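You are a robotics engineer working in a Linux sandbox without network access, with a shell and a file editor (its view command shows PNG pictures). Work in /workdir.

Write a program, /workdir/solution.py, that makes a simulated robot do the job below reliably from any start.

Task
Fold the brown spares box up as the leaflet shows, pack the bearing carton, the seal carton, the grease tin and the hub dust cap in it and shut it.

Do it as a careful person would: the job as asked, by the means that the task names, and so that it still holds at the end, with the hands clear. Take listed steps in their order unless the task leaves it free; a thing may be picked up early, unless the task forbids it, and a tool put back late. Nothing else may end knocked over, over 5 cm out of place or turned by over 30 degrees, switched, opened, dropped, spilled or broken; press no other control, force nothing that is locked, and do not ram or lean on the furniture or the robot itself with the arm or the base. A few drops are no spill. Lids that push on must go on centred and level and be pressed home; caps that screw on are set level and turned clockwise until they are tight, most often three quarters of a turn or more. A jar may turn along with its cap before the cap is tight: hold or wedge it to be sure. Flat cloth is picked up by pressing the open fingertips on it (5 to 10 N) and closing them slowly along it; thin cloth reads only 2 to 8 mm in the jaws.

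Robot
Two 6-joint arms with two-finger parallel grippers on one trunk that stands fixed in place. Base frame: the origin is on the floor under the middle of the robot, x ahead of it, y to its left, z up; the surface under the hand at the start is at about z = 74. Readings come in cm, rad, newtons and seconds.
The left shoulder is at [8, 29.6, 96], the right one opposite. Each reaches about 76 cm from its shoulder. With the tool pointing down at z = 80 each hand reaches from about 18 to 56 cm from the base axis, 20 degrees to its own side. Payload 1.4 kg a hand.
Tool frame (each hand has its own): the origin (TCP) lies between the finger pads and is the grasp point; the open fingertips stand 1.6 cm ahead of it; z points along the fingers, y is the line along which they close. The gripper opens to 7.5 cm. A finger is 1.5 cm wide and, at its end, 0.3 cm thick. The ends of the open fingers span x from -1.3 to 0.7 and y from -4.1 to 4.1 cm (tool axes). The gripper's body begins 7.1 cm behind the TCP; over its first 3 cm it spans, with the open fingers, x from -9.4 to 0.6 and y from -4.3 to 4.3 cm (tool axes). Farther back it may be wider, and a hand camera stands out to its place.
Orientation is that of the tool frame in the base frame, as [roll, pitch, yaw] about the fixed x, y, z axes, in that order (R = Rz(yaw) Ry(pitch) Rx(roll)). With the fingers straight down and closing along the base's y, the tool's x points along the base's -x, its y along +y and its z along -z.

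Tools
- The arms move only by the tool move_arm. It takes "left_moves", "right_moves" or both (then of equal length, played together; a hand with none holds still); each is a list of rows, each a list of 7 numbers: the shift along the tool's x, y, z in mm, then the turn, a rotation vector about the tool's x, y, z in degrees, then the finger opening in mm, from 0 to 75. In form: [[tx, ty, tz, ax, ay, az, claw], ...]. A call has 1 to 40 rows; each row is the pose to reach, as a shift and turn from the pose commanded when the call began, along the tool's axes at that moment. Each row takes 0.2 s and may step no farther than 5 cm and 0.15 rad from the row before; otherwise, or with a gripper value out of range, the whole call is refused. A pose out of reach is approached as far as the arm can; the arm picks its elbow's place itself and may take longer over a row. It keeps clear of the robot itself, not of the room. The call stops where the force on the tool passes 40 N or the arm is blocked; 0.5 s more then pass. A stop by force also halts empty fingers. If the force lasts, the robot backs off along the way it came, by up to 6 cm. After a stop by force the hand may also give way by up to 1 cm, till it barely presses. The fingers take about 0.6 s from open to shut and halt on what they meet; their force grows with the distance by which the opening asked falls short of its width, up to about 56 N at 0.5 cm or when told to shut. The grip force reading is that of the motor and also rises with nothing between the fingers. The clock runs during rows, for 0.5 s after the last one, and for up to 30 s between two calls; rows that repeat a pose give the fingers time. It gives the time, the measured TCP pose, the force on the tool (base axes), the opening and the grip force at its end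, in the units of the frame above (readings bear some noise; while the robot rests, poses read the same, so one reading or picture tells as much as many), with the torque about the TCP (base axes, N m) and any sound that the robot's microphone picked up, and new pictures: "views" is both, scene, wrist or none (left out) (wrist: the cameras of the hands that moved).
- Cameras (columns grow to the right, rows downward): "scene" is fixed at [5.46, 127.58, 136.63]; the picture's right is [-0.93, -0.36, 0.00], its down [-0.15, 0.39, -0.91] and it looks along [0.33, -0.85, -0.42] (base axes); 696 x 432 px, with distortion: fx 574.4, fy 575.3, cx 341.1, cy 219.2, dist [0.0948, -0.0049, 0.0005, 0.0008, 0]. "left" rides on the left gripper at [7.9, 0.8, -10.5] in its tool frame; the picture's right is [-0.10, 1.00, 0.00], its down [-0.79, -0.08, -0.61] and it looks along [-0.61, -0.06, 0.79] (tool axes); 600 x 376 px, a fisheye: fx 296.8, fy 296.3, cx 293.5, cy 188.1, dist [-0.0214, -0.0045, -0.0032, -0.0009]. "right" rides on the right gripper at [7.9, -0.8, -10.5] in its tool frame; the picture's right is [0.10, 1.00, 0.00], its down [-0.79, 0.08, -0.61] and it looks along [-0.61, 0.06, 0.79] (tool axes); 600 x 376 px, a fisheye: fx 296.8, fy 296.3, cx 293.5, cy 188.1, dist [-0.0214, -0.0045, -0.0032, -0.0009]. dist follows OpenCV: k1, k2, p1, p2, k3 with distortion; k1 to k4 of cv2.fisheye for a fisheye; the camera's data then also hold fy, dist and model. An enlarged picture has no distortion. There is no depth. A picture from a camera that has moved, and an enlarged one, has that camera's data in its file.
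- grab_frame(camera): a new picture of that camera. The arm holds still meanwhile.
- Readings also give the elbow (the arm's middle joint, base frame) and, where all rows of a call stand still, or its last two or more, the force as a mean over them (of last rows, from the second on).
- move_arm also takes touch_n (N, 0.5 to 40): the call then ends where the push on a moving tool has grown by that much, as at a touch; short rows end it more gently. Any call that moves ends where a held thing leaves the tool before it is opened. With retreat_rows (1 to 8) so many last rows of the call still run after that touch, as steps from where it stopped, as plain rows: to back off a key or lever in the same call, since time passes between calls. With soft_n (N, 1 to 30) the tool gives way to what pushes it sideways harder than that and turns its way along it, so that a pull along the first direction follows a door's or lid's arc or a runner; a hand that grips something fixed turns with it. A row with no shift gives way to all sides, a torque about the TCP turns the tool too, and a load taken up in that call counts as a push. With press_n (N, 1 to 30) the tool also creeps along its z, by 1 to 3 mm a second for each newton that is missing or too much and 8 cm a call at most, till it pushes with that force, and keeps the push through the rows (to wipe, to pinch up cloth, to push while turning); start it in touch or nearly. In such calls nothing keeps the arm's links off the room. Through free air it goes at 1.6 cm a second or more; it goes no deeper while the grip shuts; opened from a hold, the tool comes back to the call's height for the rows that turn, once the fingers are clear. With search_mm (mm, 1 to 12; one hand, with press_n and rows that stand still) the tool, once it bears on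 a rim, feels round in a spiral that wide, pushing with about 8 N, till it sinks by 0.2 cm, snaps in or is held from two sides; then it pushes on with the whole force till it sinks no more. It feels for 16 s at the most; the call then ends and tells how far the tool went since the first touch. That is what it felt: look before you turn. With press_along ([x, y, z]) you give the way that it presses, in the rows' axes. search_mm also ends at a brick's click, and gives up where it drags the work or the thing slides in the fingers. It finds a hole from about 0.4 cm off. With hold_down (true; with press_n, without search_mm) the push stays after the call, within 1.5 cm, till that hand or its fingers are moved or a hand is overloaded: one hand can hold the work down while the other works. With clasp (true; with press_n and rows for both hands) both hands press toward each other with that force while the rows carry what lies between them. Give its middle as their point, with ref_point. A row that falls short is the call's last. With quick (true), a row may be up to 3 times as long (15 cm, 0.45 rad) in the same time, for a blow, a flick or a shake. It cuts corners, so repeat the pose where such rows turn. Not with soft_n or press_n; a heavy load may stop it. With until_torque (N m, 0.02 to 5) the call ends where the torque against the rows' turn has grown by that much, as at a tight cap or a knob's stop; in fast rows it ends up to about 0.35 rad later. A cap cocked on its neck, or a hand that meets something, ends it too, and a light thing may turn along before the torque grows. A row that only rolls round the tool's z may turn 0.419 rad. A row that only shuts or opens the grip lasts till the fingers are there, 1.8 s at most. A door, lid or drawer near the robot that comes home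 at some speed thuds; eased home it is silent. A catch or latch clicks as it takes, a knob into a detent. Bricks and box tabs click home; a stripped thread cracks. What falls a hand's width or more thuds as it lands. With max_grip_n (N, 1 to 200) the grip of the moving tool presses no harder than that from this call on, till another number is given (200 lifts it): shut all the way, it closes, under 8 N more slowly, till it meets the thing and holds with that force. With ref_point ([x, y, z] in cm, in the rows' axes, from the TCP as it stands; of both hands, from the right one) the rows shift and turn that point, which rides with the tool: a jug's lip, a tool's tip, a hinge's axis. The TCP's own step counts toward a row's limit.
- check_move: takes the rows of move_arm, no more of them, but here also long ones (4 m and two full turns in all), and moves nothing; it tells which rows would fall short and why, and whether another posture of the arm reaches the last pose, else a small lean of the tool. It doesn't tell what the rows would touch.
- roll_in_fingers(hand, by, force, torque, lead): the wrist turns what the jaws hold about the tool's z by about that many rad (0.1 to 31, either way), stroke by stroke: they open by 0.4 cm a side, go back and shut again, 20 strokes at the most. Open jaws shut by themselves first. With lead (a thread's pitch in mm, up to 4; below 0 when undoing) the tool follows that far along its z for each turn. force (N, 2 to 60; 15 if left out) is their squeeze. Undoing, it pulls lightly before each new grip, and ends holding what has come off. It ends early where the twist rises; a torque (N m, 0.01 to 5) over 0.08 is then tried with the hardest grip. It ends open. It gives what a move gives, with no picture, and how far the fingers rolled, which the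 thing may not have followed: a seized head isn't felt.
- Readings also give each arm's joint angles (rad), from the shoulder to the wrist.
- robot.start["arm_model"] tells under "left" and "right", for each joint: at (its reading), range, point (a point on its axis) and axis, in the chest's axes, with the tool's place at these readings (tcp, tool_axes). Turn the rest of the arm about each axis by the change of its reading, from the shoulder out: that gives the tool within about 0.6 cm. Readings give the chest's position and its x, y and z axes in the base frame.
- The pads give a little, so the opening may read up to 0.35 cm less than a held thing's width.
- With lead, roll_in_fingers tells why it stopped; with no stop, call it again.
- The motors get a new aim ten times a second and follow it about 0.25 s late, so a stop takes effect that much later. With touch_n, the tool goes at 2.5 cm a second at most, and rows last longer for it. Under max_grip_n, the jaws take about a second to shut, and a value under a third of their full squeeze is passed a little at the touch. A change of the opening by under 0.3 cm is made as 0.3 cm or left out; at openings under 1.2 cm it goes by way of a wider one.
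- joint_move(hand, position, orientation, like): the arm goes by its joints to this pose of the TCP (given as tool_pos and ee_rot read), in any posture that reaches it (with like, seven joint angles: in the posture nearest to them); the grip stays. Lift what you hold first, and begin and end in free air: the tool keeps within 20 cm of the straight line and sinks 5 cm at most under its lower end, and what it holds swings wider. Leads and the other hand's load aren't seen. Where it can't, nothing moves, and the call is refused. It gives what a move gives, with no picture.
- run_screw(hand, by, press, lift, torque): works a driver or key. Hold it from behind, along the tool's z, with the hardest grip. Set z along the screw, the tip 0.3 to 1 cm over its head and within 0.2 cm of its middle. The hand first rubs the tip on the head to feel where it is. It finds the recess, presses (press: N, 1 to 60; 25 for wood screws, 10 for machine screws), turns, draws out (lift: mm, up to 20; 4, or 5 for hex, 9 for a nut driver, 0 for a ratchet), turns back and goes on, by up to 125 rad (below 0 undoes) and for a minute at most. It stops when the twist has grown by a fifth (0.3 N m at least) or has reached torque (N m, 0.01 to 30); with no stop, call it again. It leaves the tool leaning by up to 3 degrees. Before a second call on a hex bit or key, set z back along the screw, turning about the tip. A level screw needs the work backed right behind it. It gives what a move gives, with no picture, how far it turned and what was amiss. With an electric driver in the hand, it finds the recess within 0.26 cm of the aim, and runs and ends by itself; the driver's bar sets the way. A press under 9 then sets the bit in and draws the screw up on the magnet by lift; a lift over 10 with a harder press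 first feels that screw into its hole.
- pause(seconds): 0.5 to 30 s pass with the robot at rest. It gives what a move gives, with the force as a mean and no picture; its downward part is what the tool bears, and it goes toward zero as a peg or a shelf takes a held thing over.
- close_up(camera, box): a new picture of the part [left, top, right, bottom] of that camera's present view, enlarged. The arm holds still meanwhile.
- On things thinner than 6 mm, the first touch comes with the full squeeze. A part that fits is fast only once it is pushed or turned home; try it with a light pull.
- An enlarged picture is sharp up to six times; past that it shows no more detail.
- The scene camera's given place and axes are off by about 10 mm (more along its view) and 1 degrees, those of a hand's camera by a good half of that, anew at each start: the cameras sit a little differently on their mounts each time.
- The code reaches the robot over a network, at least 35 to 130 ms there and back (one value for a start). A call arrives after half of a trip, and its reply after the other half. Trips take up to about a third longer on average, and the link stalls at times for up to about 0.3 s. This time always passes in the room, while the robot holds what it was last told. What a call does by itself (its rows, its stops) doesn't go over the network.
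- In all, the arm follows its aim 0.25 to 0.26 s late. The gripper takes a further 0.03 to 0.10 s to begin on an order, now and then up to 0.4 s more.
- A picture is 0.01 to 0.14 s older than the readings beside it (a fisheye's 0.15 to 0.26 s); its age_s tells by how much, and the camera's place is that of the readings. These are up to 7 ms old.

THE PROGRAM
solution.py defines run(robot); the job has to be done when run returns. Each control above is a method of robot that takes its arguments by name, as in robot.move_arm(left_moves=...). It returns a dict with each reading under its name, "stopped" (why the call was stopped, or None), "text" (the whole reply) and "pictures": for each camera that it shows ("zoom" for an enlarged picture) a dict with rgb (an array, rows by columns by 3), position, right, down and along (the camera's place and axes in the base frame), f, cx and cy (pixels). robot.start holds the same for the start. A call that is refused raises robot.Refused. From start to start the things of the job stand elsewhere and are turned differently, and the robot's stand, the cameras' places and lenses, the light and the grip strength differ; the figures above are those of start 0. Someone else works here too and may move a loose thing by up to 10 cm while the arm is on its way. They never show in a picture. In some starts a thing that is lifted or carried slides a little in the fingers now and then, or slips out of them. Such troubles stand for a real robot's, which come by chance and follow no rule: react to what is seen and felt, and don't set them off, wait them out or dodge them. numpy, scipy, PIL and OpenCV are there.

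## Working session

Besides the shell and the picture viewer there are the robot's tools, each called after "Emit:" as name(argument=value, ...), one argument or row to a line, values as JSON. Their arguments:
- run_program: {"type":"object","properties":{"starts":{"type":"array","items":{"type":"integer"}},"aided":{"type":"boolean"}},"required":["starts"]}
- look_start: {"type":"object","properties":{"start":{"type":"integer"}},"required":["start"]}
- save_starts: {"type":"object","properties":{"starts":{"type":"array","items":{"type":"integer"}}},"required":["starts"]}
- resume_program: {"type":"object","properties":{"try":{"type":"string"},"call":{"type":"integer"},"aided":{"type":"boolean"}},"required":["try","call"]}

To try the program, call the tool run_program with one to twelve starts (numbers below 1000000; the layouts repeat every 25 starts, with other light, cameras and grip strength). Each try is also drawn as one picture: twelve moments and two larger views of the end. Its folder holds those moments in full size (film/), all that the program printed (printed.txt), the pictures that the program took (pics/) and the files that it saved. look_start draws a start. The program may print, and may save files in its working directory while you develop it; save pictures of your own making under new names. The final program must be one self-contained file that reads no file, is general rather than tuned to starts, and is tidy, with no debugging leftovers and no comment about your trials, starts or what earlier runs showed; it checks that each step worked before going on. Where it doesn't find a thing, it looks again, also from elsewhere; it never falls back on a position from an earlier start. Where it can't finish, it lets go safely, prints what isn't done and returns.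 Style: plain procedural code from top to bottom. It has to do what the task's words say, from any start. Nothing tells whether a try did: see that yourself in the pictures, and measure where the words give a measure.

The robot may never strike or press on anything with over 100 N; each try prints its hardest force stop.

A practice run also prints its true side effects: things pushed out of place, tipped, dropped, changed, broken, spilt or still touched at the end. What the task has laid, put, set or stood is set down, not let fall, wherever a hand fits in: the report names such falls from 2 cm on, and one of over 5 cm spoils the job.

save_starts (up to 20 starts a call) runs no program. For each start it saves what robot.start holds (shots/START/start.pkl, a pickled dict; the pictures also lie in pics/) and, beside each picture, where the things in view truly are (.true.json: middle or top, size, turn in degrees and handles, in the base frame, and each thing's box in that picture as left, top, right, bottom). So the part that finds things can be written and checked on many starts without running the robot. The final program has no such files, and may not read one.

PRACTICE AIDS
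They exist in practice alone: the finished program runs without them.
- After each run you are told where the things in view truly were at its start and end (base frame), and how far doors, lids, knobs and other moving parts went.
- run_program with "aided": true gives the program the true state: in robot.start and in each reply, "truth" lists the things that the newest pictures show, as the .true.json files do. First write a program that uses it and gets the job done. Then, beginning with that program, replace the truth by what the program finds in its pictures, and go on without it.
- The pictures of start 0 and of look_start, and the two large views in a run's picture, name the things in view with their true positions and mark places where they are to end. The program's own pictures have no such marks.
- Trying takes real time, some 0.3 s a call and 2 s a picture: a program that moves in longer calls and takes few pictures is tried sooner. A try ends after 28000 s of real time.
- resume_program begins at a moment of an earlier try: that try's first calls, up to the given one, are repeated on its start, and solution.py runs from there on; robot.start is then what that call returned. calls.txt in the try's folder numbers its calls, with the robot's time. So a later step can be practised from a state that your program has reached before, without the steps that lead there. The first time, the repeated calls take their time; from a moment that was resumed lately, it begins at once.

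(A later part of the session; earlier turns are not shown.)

```bash
cd /workdir; wc -l src/*.py; cat dev/build.sh; cat dev/ed.py
```

```text
  449 src/a_arm.py
  352 src/b_see.py
  253 src/c_find.py
  471 src/d_fold.py
  300 src/e_run.py
 1825 total
#!/bin/bash
# build.sh ['python lines']  -> solution.py with dev hooks ; build.sh final -> clean
cd /workdir
if [ "$1" = final ]; then cat src/*.py | grep -v "# dev$" > solution.py; else (cat src/*.py dev/dbg.py; if [ -f "$1" ]; then cat "$1"; else echo "$1"; fi) > solution.py; fi
python3 -m py_compile solution.py && cat src/*.py | grep -v "# dev$" > dev/sol.py
def sub(f,a,b,n=1):
    s=open(f).read(); assert s.count(a)==n,(f,a,s.count(a)); open(f,'w').write(s.replace(a,b))
A,B,C,D,R=('/workdir/src/'+x for x in ('a_arm.py','b_see.py','c_find.py','d_fold.py','e_run.py'))
```

```bash
cd /workdir; cat src/e_run.py
```

```text
# ---------------------------------------------------------------- carrying the parts

def part_grip(place, heading, lean):
    """Pose of jaws round a part that lies on the table, the fingers leaning toward a heading."""
    return backed(pose([place[0], place[1], TABLE + 0.85 + 0.005 * lean], about(Z, heading) @ about(Y, -lean) @ DOWN), 1.1)


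def grip_room(hand, tool, dots):
    """How well a grip suits an arm, the way in and out and the room for the open fingers counted."""
    fingers = finger_balls(7.2)
    spare = min(np.min(cdist(carry(backed(tool, back), fingers[:, :3]), dots).min(1) - fingers[:, 3]) for back in (0, 2, 4))
    return min(3, 4 * (spare + 0.5), *(room(hand, near, dots) for near in (tool, raised(tool, 3), backed(tool, 7))))


def best_grip(name):
    """The margin, heading and lean of the best grip on a part."""
    part = PARTS[name]
    hand, place, dots = part["hand"], part["place"], obstacles(name)
    dots = np.vstack([dots[0], dots[(np.linalg.norm(dots[:, :2] - place[:2], axis=1) < 30) & (dots[:, 2] > TABLE + 0.5)]])
    home, grips = bearing(hand, place), []
    faces = place[2] + np.arange(0, 360, 90) if part["square"] else home + np.arange(-90, 91, 30)
    for face, askew, lean in product(faces, (0, 10, -10, 18, -18) if part["square"] else (0,), (12, 20, 30, 40, 48)):
        aside = abs(wrap(face + askew - home))
        if aside < 100:
            margin = grip_room(hand, part_grip(place, face + askew, lean), dots)
            grips.append((margin - 0.03 * lean - 0.1 * abs(askew) - 0.005 * aside, margin, face + askew, lean))
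    return max(grips)[1:]


def pull_in(name):
    """Press on a part that is too far to grip and slide it toward the shoulder."""
    part, dots = PARTS[name], obstacles()
    hand, top = part["hand"], np.r_[part["place"][:2], TABLE + part["height"]]
    inward = -about(Z, bearing(hand, top)) @ X
    poses = [hand_pose(hand, top + 0.5 * inward, lean, 0, roll) for lean in (40, 48, 58, 68) for roll in (0, 90, -90)]
    tool = max(poses, key=lambda tool: min(2, room(hand, tool, dots), room(hand, raised(tool, 3), dots)))
    end = pose(10 * inward) @ tool
    swing(hand, raised(tool, 3), 0)
    go({hand: [tool, (tool, 0, -5 * Z), (tool, 0, 2 * inward - 5 * Z), end, (end, 0, 0 * Z), raised(end, 4)]}, speed=5)
    part["place"][:2] += 8 * inward[:2]


def take(name):
    """Go to a part, looking again when the fingers are just above it, and grip it. Gives the grip's lean."""
    part = PARTS[name]
    hand = part["hand"]
    to_rest(OTHER[hand])
    for _ in range(5):
        if not find_part(name):
            raise Failed(f"the {name} is not where it was")
        margin, heading, lean = best_grip(name)
        print(f"  grip {name} {margin:.1f} {wrap(heading - bearing(hand, part['place'])):.0f} {lean}")  # dev
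        if margin < 0 and span(hand, part["place"]) > 55:
            pull_in(name)
            continue
        if margin < -2:
            raise Failed(f"there is no room to grip the {name}")
        grip, above = part_grip(part["place"], heading, lean), 3.2 / np.cos(np.radians(lean))
        swing(hand, backed(grip, 8))
        go({hand: [backed(grip, above)]}, speed=6, rest=2)
        if sight_part(name, False):
            grip = part_grip(part["place"], heading, lean)
            go({hand: [backed(grip, above - 0.5), grip]}, speed=6, rest=1)
            go({hand: [(grip, 0)]}, speed=30, rest=4, max_grip_n=20)
            if holds(name):
                return lean
            go({hand: [(grip, 75)]}, speed=30, rest=2)
        go({hand: [backed(grip, 8)]})
    raise Failed(f"the {name} could not be gripped")


def holds(name):
    return -0.5 < opening(PARTS[name]["hand"]) - PARTS[name]["width"] < 1.0


def set_down(name, tool):
    hand = PARTS[name]["hand"]
    go({hand: [raised(tool, 1)]}, speed=6)
    go({hand: [(tool, 0, -3 * Z), tool, tool, (tool, 0, 0 * Z)]}, speed=3, rest=1)
    held = holds(name)
    go({hand: [(tool, min(10 * PARTS[name]["width"] + 8, 75))]}, speed=30, rest=2, may_stop=True)
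    go({hand: [raised(tool, 8 if span(hand, tool[:3, 3]) < 55 else 4)]})
    ARM[hand]["load"] = np.zeros((0, 4))
    if not held:
        raise Failed(f"the {name} slipped out of the fingers")


def carry_part(name, goal, height):
    """Carry a gripped part at a height to a pose and set it down; if the way is barred, put it back."""
    part, hand = PARTS[name], PARTS[name]["hand"]
    grip = ARM[hand]["aim"]
    corners = carry(inverse(grip), part_corners(name, part["place"])[::1 if part["square"] else 3])
    ARM[hand]["load"], STATE["taking"] = np.c_[corners, np.full(len(corners), 0.3)], name
    try:
        go({hand: [raised(grip, height if span(hand, part["place"]) < 55 else 3)]})
        swing(hand, raised(goal, height), rest=2)
        if holds(name) and height > 5:
            check_box(hand)
    except Failed:
        if holds(name):
            swing(hand, raised(grip, height))
            set_down(name, grip)
        raise
    finally:
        STATE["taking"] = None
    if not holds(name):
        raise Failed(f"the {name} slipped out of the fingers")
    set_down(name, goal)
    moved = goal @ inverse(grip) @ on_table(*part["place"])
    part["place"] = np.array([moved[0, 3], moved[1, 3], np.degrees(np.arctan2(moved[1, 0], moved[0, 0]))])


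def park(name):
    """Set a part down beside the robot, out of the way of the folding and within easy reach."""
    part, hand, swept = PARTS[name], PARTS[name]["hand"], swept_ground()
    if swept.query(part["place"][:2])[0] > 7 and span(hand, part["place"]) < 52:
        return
    lean = take(name)
    others = [other["place"][:2] for other in PARTS.values() if other is not part]
    dots, spots = box_dots(), []
    for spot in product(range(24, 60), SIDE[hand] * np.arange(32, 60)):
        spare = min(swept.query(spot)[0] - 5, 1.5 * (STATE["busy"].query(spot)[0] - 3), cdist([spot], others).min() - 8,
                    0.5 * (54 - span(hand, spot)), room(hand, part_grip(spot, bearing(hand, spot), lean), dots[::20]), 4)
        spots.append((spare - 0.02 * np.linalg.norm(spot - part["place"][:2]), spot))
    spot = max(spots)[1]
    print("  park", name, np.round(max(spots)[0], 1), np.array(spot))  # dev
    carry_part(name, part_grip(spot, bearing(hand, spot), lean), 3.5)


def is_inside(name):
    x, y, _ = carry(inverse(box_frame()), np.r_[PARTS[name]["place"][:2], TABLE])
    return abs(x) < 6 and -6.2 < y < 6.5


def pack(name):
    """Set a part down in its quarter of the floor: the front hand fills the front row, the other the back row."""
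    part, hand = PARTS[name], PARTS[name]["hand"]
    try:
        lean = take(name)
    except Failed:
        back_off()
        if not (is_inside(name) and find_part(name) and is_inside(name)):
            raise
        part["packed"] = True
        return
    in_front = hand == BOX["hands"][0]
    column = sum(other["hand"] == hand and "packed" in other for other in PARTS.values())
    spot = carry(box_frame(), [7 * column - 3.5, -3.8 if in_front else 3.4, 0])
    way = from_box(Y if in_front else -X)
    goal = part_grip(spot, np.degrees(np.arctan2(way[1], way[0])), lean)
    below = [other["height"] for other in PARTS.values() if "packed" in other and np.linalg.norm(other["place"][:2] - spot[:2]) < 5.3]
    carry_part(name, raised(goal, 0.3 + max(below, default=0)), 7.5)
    keep = part["place"].copy(); print("  packed?", name, sight_part(name, False), is_inside(name), find_part(name), is_inside(name)); part["place"] = keep  # dev
    part["packed"] = True


def move_part(name, step):
    """Do a step with a part; after a mishap find the box and the parts again and start the step anew."""
    for _ in range(5):
        try:
            return step(name)
        except Failed as failure:
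            print(f"Trying again: {failure}.")
            back_off()
            look()
            survey()
    raise Failed(f"the {name} could not be moved")


# ---------------------------------------------------------------- the steps of the leaflet

EARS = ("near back ear", "near front ear", "far front ear", "far back ear")


def stand_up(name, station):
    """Fold a side wall or a lid wing upright. Like each step below, it does one thing and tells whether all was done already."""
    if BOX["angles"][name] > 82:
        return True
    if not is_at(station):
        slide_to(station)
    elif lift(name):
        crease(name)


def lift_inner_wall():
    """Lift the inner wall's edge while the ears are not yet in the hand's way."""
    if is_at(FOR_FRONT):
        return lift("inner wall")
    slide_to(FOR_FRONT)


def fold_ears():
    names = [name for name in EARS if BOX["angles"][name] < 55]
    if not names:
        return True
    if not is_at(FOR_FRONT):
        slide_to(FOR_FRONT)
    elif names == [EARS[-1]]:
        turn_ears(names, BOX["hands"][1])
    else:
        turn_ears([name for name in names if name != EARS[-1]], BOX["hands"][0])


def fold_front():
    if BOX["angles"]["front wall"] > 82 and BOX["angles"]["wall top"] > 70:
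        BOX["angles"].update(LATCHED)
        return True
    if not is_at(FOR_FRONT):
        slide_to(FOR_FRONT)
    elif BOX["angles"]["front wall"] > 25:
        roll_over()
    elif lift("inner wall"):
        raise_front()


def fold_back():
    if BOX["angles"]["back wall"] > 12 and BOX["angles"]["lid flap"] > 35:
        return True
    if not is_at(FOR_LID):
        slide_to(FOR_LID)
    elif lift("lid flap"):
        raise_lid()


def shut():
    back, lid = BOX["angles"]["back wall"], BOX["angles"]["lid"]
    if back > 80 and back + lid > 175:
        return True
    if back > 70 and back + lid > 162:  # the flap is in, but not yet home
        press_lid()
    elif STATE.pop("lid tried", False):  # a wing may have caught on a side wall that leans in
        for name in SIDES:
            slide_to(FOR_LID, [name])
    elif not is_at(FOR_LID):
        slide_to(FOR_LID)
    else:
        shut_lid()
        STATE["lid tried"] = True


def work(what, panels, step, *arguments):
    """Go on with a step, looking at the box and the panels after each move, until it is seen to be done."""
    for _ in range(12):
        try:
            if step(*arguments):
                return
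            look(*panels)
        except Failed as failure:
            print(f"Trying again: {failure}.")
            back_off()
            look(*panels)
    raise Failed(f"{what} could not be done")


def fold_box():
    calibrate()
    survey()
    for i, name in enumerate(sorted(PARTS, key=lambda name: -PARTS[name]["place"][1])):
        PARTS[name]["hand"] = HANDS[i // 2]
    for name in sorted(PARTS, key=lambda name: -abs(PARTS[name]["place"][1])):
        move_part(name, park)
    look()
    for side in ("near", "far"):
        work(f"the {side} side wall", (f"{side} side", f"{side} front ear", f"{side} back ear"), stand_up, f"{side} side", FOR_SIDES)
    work("lifting the inner wall", ("inner wall",), lift_inner_wall)
    work("the ears", EARS, fold_ears)
    work("the front wall", ("front wall", "inner wall"), fold_front)
    for name in ("far lid wing", "near lid wing"):
        work(f"the {name}", (name,), stand_up, name, FOR_WINGS)
    work("the back wall", ("back wall", "lid", "lid flap"), fold_back)


def pack_parts():
    for name in sorted(PARTS, key=lambda name: BOX["hands"].index(PARTS[name]["hand"])):
        move_part(name, pack)


def shut_box():
    look("back wall", "lid", "lid flap")
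    work("shutting the lid", ("back wall", "lid", "lid flap"), shut)


def run(robot):
    start_arms(robot)
    to_do = {"folding the box": fold_box, "packing the parts": pack_parts, "shutting the box": shut_box}
    try:
        for what in list(to_do):
            to_do[what]()
            del to_do[what]
        print("The box is folded, packed and shut.")
    except Failed as failure:
        print(f"Not done: {', '.join(to_do)}, because {failure}.")
        back_off()
    for hand in HANDS:
        try:
            to_rest(hand)
        except Failed as failure:
            print(f"The {hand} hand stays where it is: {failure}.")
```

```bash
cd /workdir; cat src/d_fold.py
```

```text
# ---------------------------------------------------------------- hand poses in the box frame

def aim_at(at, along, camera, point=(0, 0, 1.6)):
    """Pose of a tool that points along a way, its camera to one side and its point at a place (all box frame)."""
    z = unit(along)
    x = unit(camera - np.dot(camera, z) * z)
    return box_frame() @ pose(at, np.column_stack([x, BOX["mirror"] * np.cross(z, x), z])) @ pose(-np.asarray(point, float))


def slant(toward, degrees):
    """A way that leans from straight down toward a level way."""
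    return np.sin(np.radians(degrees)) * unit(toward) - np.cos(np.radians(degrees)) * Z


def astride(way, at, tilt, point=(0, 0, 1.6)):
    """Pose of jaws that close across a crease, the fingers tilted outward over it and leaning along it."""
    along = slant(way["out"], tilt) * np.cos(np.radians(way["lean"])) + way["toward"] * np.sin(np.radians(way["lean"]))
    return aim_at(at + way["shift"] * way["toward"], along, -way["toward"], point)


def inner_tip(way, width):
    """The middle of the rounded end of the finger that is on the floor panel's side, in the tool frame."""
    side = -np.sign(astride(way, 0 * Z, 0)[:3, 1] @ from_box(way["out"]))
    return np.array([0.5 * np.sign(way["lean"]), side * (width / 2 + 0.16), 1.44])


def outer_tip(way, width):
    return inner_tip(way, width) * [1, -1, 1]


def on_panel(name, angle, inside):
    """The point so far inside the free edge of a panel that is folded by the angle."""
    panel, angles = PANELS[name], dict.fromkeys(PANELS, 0.0)
    angles[name] = angle
    return carry(panel_frames(angles)[name], panel["crease"] + (panel["length"] - inside) * panel["out"])


def box_dots(but=None):
    frames = panel_frames(BOX["angles"])
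    return np.vstack([carry(box_frame() @ frames[name], panel["dots"]) for name, panel in PANELS.items() if name != but])


def room(hand, tool, dots):
    """How well a pose suits an arm: the least of its margins to joint ends, the robot's body, the table and the dots."""
    q = joint_angles(hand, tool @ ARM[hand]["warp"])
    balls = np.vstack([HAND_BALLS, (-8.4, 0, -5.2, 1.5)])
    link = about(Z, -SIDE[hand] * np.degrees(q[0])) @ about(Y, np.degrees(sum(q[1:4]))) @ Z
    centres = np.vstack([carry(tool, balls[:, :3]), carry(tool, [-4.4, 0, -16.63]) - 7.4 * link])
    radii = np.r_[balls[:, 3], 3.5]
    body = np.hypot(np.maximum(centres[:, 0] - BODY_FRONT, 0), np.maximum(centres[:, 2] - BODY_TOP, 0)) - radii
    things = cdist(centres, dots).min(1) - radii
    return min(25 * (slack(q) - 0.05), body.min() - 2, 5 * (np.min(centres[:, 2] - radii) - TABLE - 0.4), 4 * (things.min() - 0.4))


def best_way(name, spots, places, leans, press=0):
    """The hand, its side, lean and place along a crease that leave the most room at the spots (point, tilt) and can press."""
    out, best = PANELS[name]["out"], dict(margin=-99, score=-99)
    shifts = [box_frame(place) @ inverse(box_frame()) for place in places]
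    dots = [carry(shift, box_dots(name)) for shift in shifts]
    aside = 4 if name.endswith("side") else 2 if name == "inner wall" else 3.5
    for hand, toward, lean, shift in product(HANDS, (np.cross(out, Z), np.cross(Z, out)), leans, (0, aside, -aside)):
        way = dict(hand=hand, out=out, toward=toward, lean=lean, shift=shift)
        q = joint_angles(hand, astride(way, *spots[-1]))
        cost, margin = 0.04 * abs(lean) + 0.1 * abs(shift) + 0.7 * give(hand, q, 1.6 * Z, -press * Z)[1], 6
        for (at, tilt), i in product(spots, range(len(places))):
            if margin - cost > best["score"]:
                margin = min(margin, room(hand, shifts[i] @ astride(way, at, tilt), dots[i]))
        if margin - cost > best["score"]:
            best = dict(way, margin=margin, score=margin - cost)
    show(name, best)  # dev
    return best


def come_over(way, tool, grip):
    """Send the other hand to its rest, bring this one to a pose over the box and see that the box is still there."""
    if way.get("margin", 0) < -3:
        raise Failed("the panel is out of reach")
    to_rest(OTHER[way["hand"]])
    swing(way["hand"], tool, grip, rest=2)
    check_box(way["hand"])


def expect_card(hand):
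    if not 0.08 < opening(hand) < 0.9:
        raise Failed(f"the {hand} hand missed the card")


def hold_down(hand, at, force, along, camera, check=False):
    """Press the shut fingertips on a point of the box and leave them there."""
    tool = aim_at(np.asarray(at, float), along, camera)
    swing(hand, raised(tool, 8), 0, rest=2)
    if check:
        check_box(hand)
    go({hand: [raised(tool, 1)]})
    go({hand: [tool] + [(tool, 0, -share * force * Z) for share in (0.3, 0.6, 1)]}, speed=4)


def let_go(hand):
    tool = ARM[hand]["aim"]
    go({hand: [(tool, 0, 0 * Z), raised(tool, 1), raised(backed(tool, 7), 1)]})


# ---------------------------------------------------------------- sliding the box to where the hands reach a step best

SIDES = ("near side", "far side")
# Where the box lies (x, y, turn) for each step, for a lid that lies to the right.
STATIONS = FOR_SIDES, FOR_FRONT, FOR_WINGS, FOR_LID = (42, -3, 134), (40, 4.5, 167), (30.3, 18, 226), (39, 2.5, 202)


def change_to(station):
    """The slide and turn that bring the box to a station."""
    x, y, yaw = station
    change = np.array([x, y, yaw] if BOX["mirror"] > 0 else [x, -y, 180 - yaw]) - BOX["place"]
    return np.r_[change[:2], wrap(change[2])]


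def swept_ground():
    """Points on the table that the box passes over on its way through all the stations."""
    stops = [BOX["place"]] + [BOX["place"] + change_to(station) for station in STATIONS]
    flat = np.vstack([panel["dots"] for panel in PANELS.values()])
    return cKDTree(np.vstack([carry(box_frame(place), flat)[:, :2] for a, b in zip(stops, stops[1:]) for place in np.linspace(a, b, 8)]))


def is_at(station):
    change = change_to(station)
    return np.linalg.norm(change[:2]) < 2 and abs(change[2]) < 4.5


def slide_flat(change):
    """Press a fingertip on each end of the flat blank and slide it along the table."""
    spots = [[(0, -17.7), (11.4, -12), (-11.4, -12), (0, -11.8)], [(0, 34), (-10.4, 26), (10.4, 26), (0, 28), (0, 20)]]
    dots, paths = box_dots(), {}
    for share in (1, 0.7, 0.4):
        places, paths = [BOX["place"] + part * change for part in np.linspace(0, share, 7)], {}
        for hand, choices in zip(BOX["hands"], spots):
            for spot in choices:
                tips = [carry(box_frame(place), (*spot, 0.3)) for place in places]
                path = [hand_pose(hand, tip, np.clip(2.5 * (span(hand, tip) - 40), 0, 40)) for tip in tips]
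                if hand not in paths and min(room(hand, tool, dots) for tool in path) > 1:
                    paths[hand] = path
                    print("  slide", hand, spot, share)  # dev
        if len(paths) == 2:
            break
    else:
        raise Failed("the flat box is out of reach")
    to_rest(HANDS[1])
    for hand, path in paths.items():
        swing(hand, raised(path[0], 4), 0)
    go({hand: [raised(path[0], 1), path[0], (path[0], 0, -8 * Z)] for hand, path in paths.items()}, speed=4)
    for hand, path in paths.items():
        ways = np.gradient([tool[:3, 3] for tool in path], axis=0)
        paths[hand] = [(tool, 0, 3.5 * way / (np.linalg.norm(way) + 0.1) - 8 * Z) for tool, way in zip(path, ways)]
    go(paths, speed=6, rest=2)
    go({hand: [(path[-1][0], 0, 0 * Z), raised(path[-1][0], 5)] for hand, path in paths.items()})
    BOX["place"] = BOX["place"] + 0.85 * share * change


def slide_to(station, handles=SIDES):
    """Slide the box to a station: by a side wall, once one stands. In a locked box it is eased outward, out of the wing's way."""
    change, outward = change_to(station), 3 * (BOX["angles"]["front wall"] > 82)
    handles = [name for name in handles if BOX["angles"][name] > 55]
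    if not handles:
        return slide_flat(change)
    places, ways = [BOX["place"] + share * change for share in np.linspace(0, 1, 9)], []
    for name in handles:
        at, tilt = on_panel(name, BOX["angles"][name], 2), min(BOX["angles"][name], 88) - 90 - outward
        ways.append(dict(best_way(name, [(at, tilt), (at + 5 * Z, tilt)], places[::4], (0, 15, -15, 30)), at=at, tilt=tilt))
    way = max(ways, key=lambda way: way["score"])
    hand, tool = way["hand"], astride(way, way["at"], way["tilt"])
    come_over(way, raised(backed(tool, 3.5), 2), 35)
    go({hand: [backed(tool, 3.5), tool, (tool, 0)]}, speed=6, rest=2, max_grip_n=200)
    expect_card(hand)
    path = [box_frame(place) @ inverse(box_frame()) @ tool for place in places]
    BOX["place"] = places[-1]
    go({hand: [raised(tool, 0.15) for tool in path] + path[-1:]}, speed=9, rest=2)
    go({hand: [(path[-1], 30), backed(path[-1], 5)]})


# ---------------------------------------------------------------- folding a panel whose neighbour lies on the table

def pinch_up(name):
    """Press one fingertip on the neighbour, close the other on the panel's edge and tilt the hand, which lifts the edge.

    Tells whether the edge was felt between the fingers all the way up."""
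    length, edge, start = PANELS[name]["length"], on_panel(name, 0, 0), on_panel(name, 0, 3.5)
    way = best_way(name, [(on_panel(name, 57, length / 2), 57), (start + 5 * Z, -5), (start, -5)], [BOX["place"]], (0, 8, -8, 14, 20), 26)
    hand, inward, width, shut = way["hand"], -from_box(way["out"]), length + 1.15, 10 * length - 7
    wide, firm, held_to = width + 0.8, 26 - 2 * min(ARM[hand]["stops"], 2), 0

    def at(height, tilt, width, inside):
        return astride(way, edge - (inside + 0.16) * way["out"] + height * Z, tilt, inner_tip(way, width))

    come_over(way, at(5.5, -5, wide, width), 10 * wide)
    ARM[hand]["touch"] = inner_tip(way, 3)
    go({hand: [at(1.2, -5, wide, width)]})
    go({hand: [at(0.5, -4.5, wide, width)] + [(at(0.4, -3.5, wide, width), 10 * wide, -push * Z) for push in (6, 13, 19, firm - 3)]},
       speed=3, rest=1)
    go({hand: [(at(0.4, -3.5, width, width), shut)]}, speed=30, rest=5, max_grip_n=20)
    for tilt, press, push, rest in ((3, firm, 7, 0), (11, firm, 7, 0), (20, firm, 5, 3), (21, 18, 2, 3), (22, 13, 0, 3),
                                    (40, 20, 1, 0), (57, 14, 0, 1), (30, 12, 0, 0)):
        width = opening(hand)
        if tilt in (21, 22) and width < shut / 10 + 0.7:
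            continue  # the fingertip has slid into the crease already
        ARM[hand]["touch"] = inner_tip(way, width)
        go({hand: [(at(0.3, tilt, width, width + 0.008 * min(tilt, 44)), shut, push * inward - press * Z)]}, speed=4, rest=rest)
        if tilt == 57: tell("pinched", hand)  # dev
        if STATE["reading"][hand + "_finger_force"] < 2.5 and opening(hand) < shut / 10 + 0.25:
            break
        held_to = max(held_to, tilt)
    width = opening(hand)
    go({hand: [(at(0.3, tilt, width, width + 0.3), 10 * width + 2, -8 * Z), (at(0.3, tilt, width + 1.5, width + 0.3), 10 * width + 15),
               (at(0.4, tilt, width + 1.5, width + 0.3), 10 * width + 15, 0 * Z), at(4.5, 10, width + 1.5, width + 0.3)]}, speed=6)
    ARM[hand]["touch"] = 1.6 * Z
    return held_to == 57


def lift(name):
    """Tell whether a panel stands high enough to be taken by its faces, and pinch it up if not.

    A small angle is hard to see, so after one good pinch or two poor ones the panel gets the benefit of the doubt."""
    if BOX["angles"][name] > (7 if BOX["pinched"][name] >= 1 else 33):
        BOX["angles"][name] = max(BOX["angles"][name], 24)
        return True
    BOX["pinched"][name] += 1 if pinch_up(name) else 0.5
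    return False


def face_grip(name, way, angle):
    """Pose that holds a panel by its faces at an angle; below 68 degrees the jaws scissor it."""
    tilt = max(angle - 90, -22)
    across = 2.0 * np.sin(np.radians(90 + tilt - angle))
    return astride(way, on_panel(name, angle, 2.0) + across / 2 * slant(way["out"], 90 + tilt), tilt)


def grip_and_bend(name, way, most):
    """Take a lifted panel by its faces and bend it to the angle most."""
    hand, begin, press = way["hand"], BOX["angles"][name], -6 * Z
    tool, width = face_grip(name, way, begin), 20 * np.sin(np.radians(max(68 - begin, 0)))
    come_over(way, raised(backed(tool, 2.5), 3), width + 16)
    BOX["pinched"][name] = 0
    go({hand: [backed(tool, 2.5), tool]}, speed=5, rest=1)
    go({hand: [(tool, width + 3), (tool, 0, press / 2)]}, speed=4, rest=1, max_grip_n=20)
    go({hand: [(face_grip(name, way, angle), 0, press) for angle in np.linspace(begin, max(begin, 68), 7)[1:]]}, speed=4, rest=2, max_grip_n=200)
    expect_card(hand)
    go({hand: [face_grip(name, way, angle) for angle in np.linspace(max(begin, 68), most, 10)[1:]]}, speed=7, rest=3)
    expect_card(hand)


def crease(name):
    """Bend a lifted panel right over and bear down on it, so that it springs back only to upright: a wing a little past it."""
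    begin, (most, last, force) = BOX["angles"][name], (150, 93, 24) if name.endswith("side") else (154, 99, 18)
    first = (on_panel(name, begin, 1.2), max(begin - 90, -22))
    spots = [(on_panel(name, most, 2), most - 90), (first[0] + 4 * Z, first[1]), first, (on_panel(name, 105, 2), 15)]
    way = best_way(name, spots, [BOX["place"]], (0, 15, -15, 30))
    hand, inward = way["hand"], -from_box(way["out"])
    grip_and_bend(name, way, most)
    tool = face_grip(name, way, most)
    go({hand: [(tool, 0, 6 * inward - 15 * Z), (tool, 0, 7 * inward - force * Z)]}, speed=5, rest=25, may_stop=True)
    tell("hard", hand)  # dev
    go({hand: [(tool, 0, -6 * Z)]})
    tool = face_grip(name, way, last)
    go({hand: [face_grip(name, way, angle) for angle in np.linspace(most, last, 6)[1:]] + [(tool, 0, 0 * Z), (tool, 35), tool, backed(tool, 4)]})
    BOX["angles"].update({other: -17 for other, panel in PANELS.items() if panel["parent"] == name}, **{name: most - 62})


# ---------------------------------------------------------------- the ears

def ear_grip(name, angle, flip):
    """Pose that holds an ear by its faces from above, the camera toward the ear's end (flip 1) or its crease (-1)."""
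    panel = PANELS[name]
    frame = panel_frames({**BOX["angles"], name: angle, panel["parent"]: 87})[name]
    up = PANELS[panel["parent"]]["out"]
    at = carry(frame, panel["crease"] + (3.8 + 0.5 * flip) * panel["out"] + 0.8 * up)
    return aim_at(at, frame[:3, :3] @ -up, flip * frame[:3, :3] @ panel["out"])


def turn_ear(name, hand):
    """Roll an ear inward and keep it there a while, so that it springs back only as far as its wall's place."""
    most = 162 if "back" in name else 152
    begin, dots, best = BOX["angles"][name], box_dots(), (0, 0)
    for flip in (1, -1):
        for angle in np.linspace(begin, most, 60):
            tool = ear_grip(name, angle, flip)
            if min(room(hand, tool, dots), room(hand, raised(tool, 3), dots)) < 0:
                break
            best = max(best, (angle, flip))
    most, flip = best
    print("  ear", name, hand, flip, round(most))  # dev
    if most < 125:
        raise Failed(f"the {name} is out of reach")
    tool = ear_grip(name, begin, flip)
    swing(hand, raised(tool, 6), 32, rest=0)
    go({hand: [backed(tool, 2.5), tool, (tool, 0)]}, speed=6, rest=2, max_grip_n=200)
    expect_card(hand)
    go({hand: [ear_grip(name, angle, flip) for angle in np.linspace(begin, most, 16)[1:]]}, speed=9, rest=25)
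    tell("ear", hand)  # dev
    BOX["angles"][name] = most - 65
    tool = ear_grip(name, most - 63, flip)
    go({hand: [ear_grip(name, angle, flip) for angle in np.linspace(most, most - 63, 7)[1:]] + [(tool, 24), tool, backed(tool, 5)]}, speed=9)


def turn_ears(names, hand):
    """Turn ears in with one hand while the other holds the end of the box that is on its own side."""
    holder = OTHER[hand]
    at = np.array([0, -11 if holder == BOX["hands"][0] else 29, 0.3])
    to_rest(hand)
    hold_down(holder, at, 10, slant(-at[1] * Y, 20), carry(inverse(box_frame()), [6, 30 * SIDE[holder], TABLE]) - at, check=True)
    for name in names:
        turn_ear(name, hand)
    let_go(holder)


# ---------------------------------------------------------------- the front wall

LATCHED = {"front wall": 90, "wall top": 84, "inner wall": 96, "near front ear": 90, "far front ear": 90}


def front_way(shift):
    return dict(hand=BOX["hands"][0], out=-Y, toward=-X, lean=0, shift=shift)


def hold_floor():
    hold_down(BOX["hands"][1], (1.5, 2.8, 0.3), 22, slant(-Y, 25), X)


def raise_front():
    """Bend the inner wall over, then pull the front wall upright by it."""
    way = front_way(0)
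    hand = way["hand"]

    def grip(front, total):
        frame = panel_frames({**BOX["angles"], "front wall": front, "wall top": 0, "inner wall": total - front})["inner wall"]
        return astride(way, carry(frame, [0, -18.24, 0.15]), total - 90)

    grip_and_bend("inner wall", way, 120)
    go({hand: [(grip(0, total), 0, 0 * Z) for total in (110, 100)]})
    BOX["angles"]["inner wall"] = 100
    hold_floor()
    for low, high, push in ((0, 30, 4 * Z), (30, 88, 4 * from_box(Y) + 4 * Z)):
        go({hand: [(grip(front, 100 + front / 22), 0, push) for front in np.linspace(low, high, 7)[1:]]}, speed=6, rest=1)
    tell("front up", hand)  # dev
    tool = grip(55, 112)
    go({hand: [(grip(77, 107), 0, 0 * Z), grip(66, 109), tool, (tool, 45), tool, backed(tool, 4.5)]})
    BOX["angles"].update({"front wall": 40, "inner wall": 56})
    let_go(OTHER[hand])


def roll_over():
    """Push the front wall upright with one finger, roll the inner wall down with the other and press till the tabs click."""
    way, inward = front_way(-4), from_box(Y)
    hand = way["hand"]

    def at(y, z, tilt, width, push=0, down=0, lean=0):
        tool = astride(dict(way, lean=lean), np.array([0, y - 9.15, z]), tilt, outer_tip(way, width))
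        return tool, 10 * width, push * inward - down * Z

    def rolled(angle, push, down):
        cos, sin = np.cos(np.radians(angle)), np.sin(np.radians(angle))
        outer = np.array([-0.56, 3.0])
        across = np.array([-0.52 - 3.2 * cos + 0.31 * sin, 6.11 + 3.2 * sin + 0.31 * cos]) - outer
        return at(*outer, -np.degrees(np.arctan2(across[1], across[0])), np.linalg.norm(across) - 0.32, push, down)

    to_rest(OTHER[hand])
    swing(hand, at(-9, 13, -35, 5)[0], 50, rest=2)
    check_box(hand)
    hold_floor()
    go({hand: [at(-11, 9, -45, 5), at(-10, 3.2, -52, 5), at(-6, 3.2, -52, 5, 1), at(-3, 3.2, -52, 5, 1, 1)]})
    go({hand: [rolled(160, 1, 2)] + [rolled(angle, 0, 5 if angle < 200 else 8) for angle in range(170, 230, 10)]}, speed=4, rest=2)
    go({hand: [at(-0.4, 2.7, -5, 2.2, 1, 8)]}, speed=3, rest=1)
    go({hand: [(at(-0.3, 2.6, 0, 0.96)[0], 0, -8 * Z)]}, speed=3, rest=4, max_grip_n=200)
    tell("pinched", hand)  # dev
    STATE["clicks"] = 0
    if opening(hand) < 1.3:
        tool = at(-0.3, 1.3, 0, 0.96, lean=-18)[0]
        go({hand: [(at(-0.3, 1.8, 0, 0.96, lean=-10)[0], 13, -3 * Z)]}, speed=4, rest=1)
        ARM[hand]["touch"] = np.array([-8.5, 0, -6.1])
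        go({hand: [(tool, 13, -force * Z) for force in (8, 18, 25)]}, speed=3, rest=2)
        seating = 2  # strokes of the jaws that follow the clicks and work the tabs right down
        for grip in (7.5, 7, 6, 0, 0, 0):
            if seating:
                clicked = STATE["clicks"] >= 2
                go({hand: [(tool, 0 if clicked else grip)]}, speed=30, rest=5)
                go({hand: [(tool, 13)]}, speed=30, rest=5)
                seating -= clicked
                tell(f"cycle {grip}", hand)  # dev
        go({hand: [(tool, 13, 0 * Z)]}, speed=5)
        ARM[hand]["touch"] = 1.6 * Z
    tool = ARM[hand]["aim"]
    go({hand: [(tool, 30, 0 * Z), raised(tool, 9)]})
    if STATE["clicks"]:
        BOX["angles"].update(LATCHED)
    let_go(OTHER[hand])


# ---------------------------------------------------------------- the back wall and the lid

def raise_lid():
    """Take the flap and by it fold the lid's crease, then the back wall's, then the flap's own."""
    holder, hand = BOX["hands"]
    way = dict(hand=hand, out=Y, toward=-X, lean=38, shift=0)

    def grip(back, lid, flap, pull=0):
        frames = panel_frames({**BOX["angles"], "back wall": back, "lid": lid, "lid flap": flap})
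        tool = astride(way, carry(frames["lid flap"], [0, 34.3, 0.15]), back + lid + flap - 90)
        return tool, 0, pull * from_box(frames["lid"][:3, 1])

    grip_and_bend("lid flap", way, 68)
    go({hand: [grip(0, 0, 68)]})
    BOX["angles"]["lid flap"] = 68
    hold_down(holder, (0, 11.5, 0.3), 15, slant(Y, 20), about(Z, 300) @ X)
    go({hand: [(grip(0, lid, 70 - lid)[0], 0, 2 * Z) for lid in (10, 20, 30, 40, 55)]}, speed=6, rest=1)
    go({hand: [grip(0, 40, 30), grip(0, 22, 48)]}, speed=6)
    BOX["angles"].update({"lid": 22, "lid flap": 48})
    let_go(holder)
    hold_down(holder, (0, -2, 0.3), 22, [0.05, 0.63, -1], -Y)
    go({hand: [grip(0, 35, 35), grip(0, 50, 20), grip(20, 50, 0, 5), grip(45, 42, -15, 4), grip(70, 32, -15, 5), grip(88, 25, -15, 6)]},
       speed=6, rest=2)
    go({hand: [grip(65, 22, -5), grip(45, 18, 15), grip(33, 14, 40), grip(33, 14, 70), grip(33, 14, 105)]}, rest=2)
    tool = grip(36, 18, 55)[0]
    go({hand: [tool, (tool, 35), tool, backed(tool, 5)]})
    BOX["angles"].update({"back wall": 24, "lid": 23, "lid flap": 51})
    let_go(holder)


def shut_lid():
    """One hand pushes the back wall and the lid over and backs them; the other tucks the flap in and presses the lid home."""
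    front, rear = BOX["hands"]
    forward, way = -from_box(Y), dict(out=Y, toward=-X, lean=0, shift=0)
    leaning = dict(way, lean=25)

    def behind(y, z, tilt, width=0, push=0):
        return astride(leaning, np.array([0, y, z]), tilt, inner_tip(leaning, width)), 10 * width, push * forward

    def backing(y, tilt, push):
        return astride(leaning, np.array([0, y, 3.4]), tilt, outer_tip(leaning, 7.3)), 73, push * forward

    def fork(lid, flap, push=0):
        frames = panel_frames({**BOX["angles"], "back wall": 90, "lid": lid, "lid flap": flap})
        lower = carry(frames["lid flap"], [0, 34.75, -0.16])
        across = carry(frames["lid"], [0, 30.25, -0.16]) - lower
        width = np.linalg.norm(across) - 0.32
        tool = astride(way, lower, np.degrees(np.arctan2(across[2], across[1])), inner_tip(way, width))
        return tool, 10 * width, push * from_box(frames["lid flap"][:3, 2])

    def on_top(z, tilt, width, down):
        return astride(way, np.array([0, -6.3, z]), tilt, outer_tip(way, width)), 10 * width, -down * Z

    stop = astride(way, np.array([0, -9.6, 3.5]), 55)
    come_over(dict(hand=front), raised(backed(stop, 4), 5), 0)
    swing(rear, behind(26, 7, -55)[0], 0)
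    go({front: [backed(stop, 3), stop], rear: [behind(23, 7.3, -63), behind(19, 7.5, -70)]})
    go({front: [stop, (stop, 0, -1.5 * forward)], rear: [behind(14, 8.5, -68, 0, 2), behind(9.2, 10, -68, 0, 2)]}, speed=6, rest=1)
    go({rear: [backing(12, -68, 1), backing(9.6, -66, 2), backing(9.5, -44, 2)]}, speed=4, rest=1)
    tell("backed")  # dev
    go({front: [(backed(stop, 6), 40, 0 * Z), raised(backed(stop, 6), 11), raised(fork(54, 51)[0], 3)]})
    steps = ((63, 51, 0), (65, 78, 2.5), (69, 98, 4.5), (71, 104, 5), (78, 103, 4.5))
    go({front: [fork(*step) for step in steps], rear: [backing(9.5, -44, 1 + 0.6 * step[2]) for step in steps]}, speed=3, rest=1)
    tell("tucked", front)  # dev
    go({front: [on_top(8.9, 20, 3.2, 1), on_top(7, 0, 2.3, 3), on_top(5.8, 0, 2.3, 8)], rear: [backing(9.5, -44, 1)]}, speed=4, rest=3)
    go({front: [on_top(6, 0, 2.3, 0), on_top(14, 0, 2.3, 0), on_top(22, 0, 2.3, 0)],
        rear: [backing(14, -55, 0), behind(20, 8, -62), behind(26, 7, -55)]})
    BOX["angles"].update({"back wall": 44, "lid": 25})  # the arms keep clear of an open lid till it is seen to be shut


def press_lid():
    front, rear = BOX["hands"]
    to_rest(rear)
    hold_down(front, (0, -6.3, 5.8), 10, -Z, X)
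    let_go(front)
```

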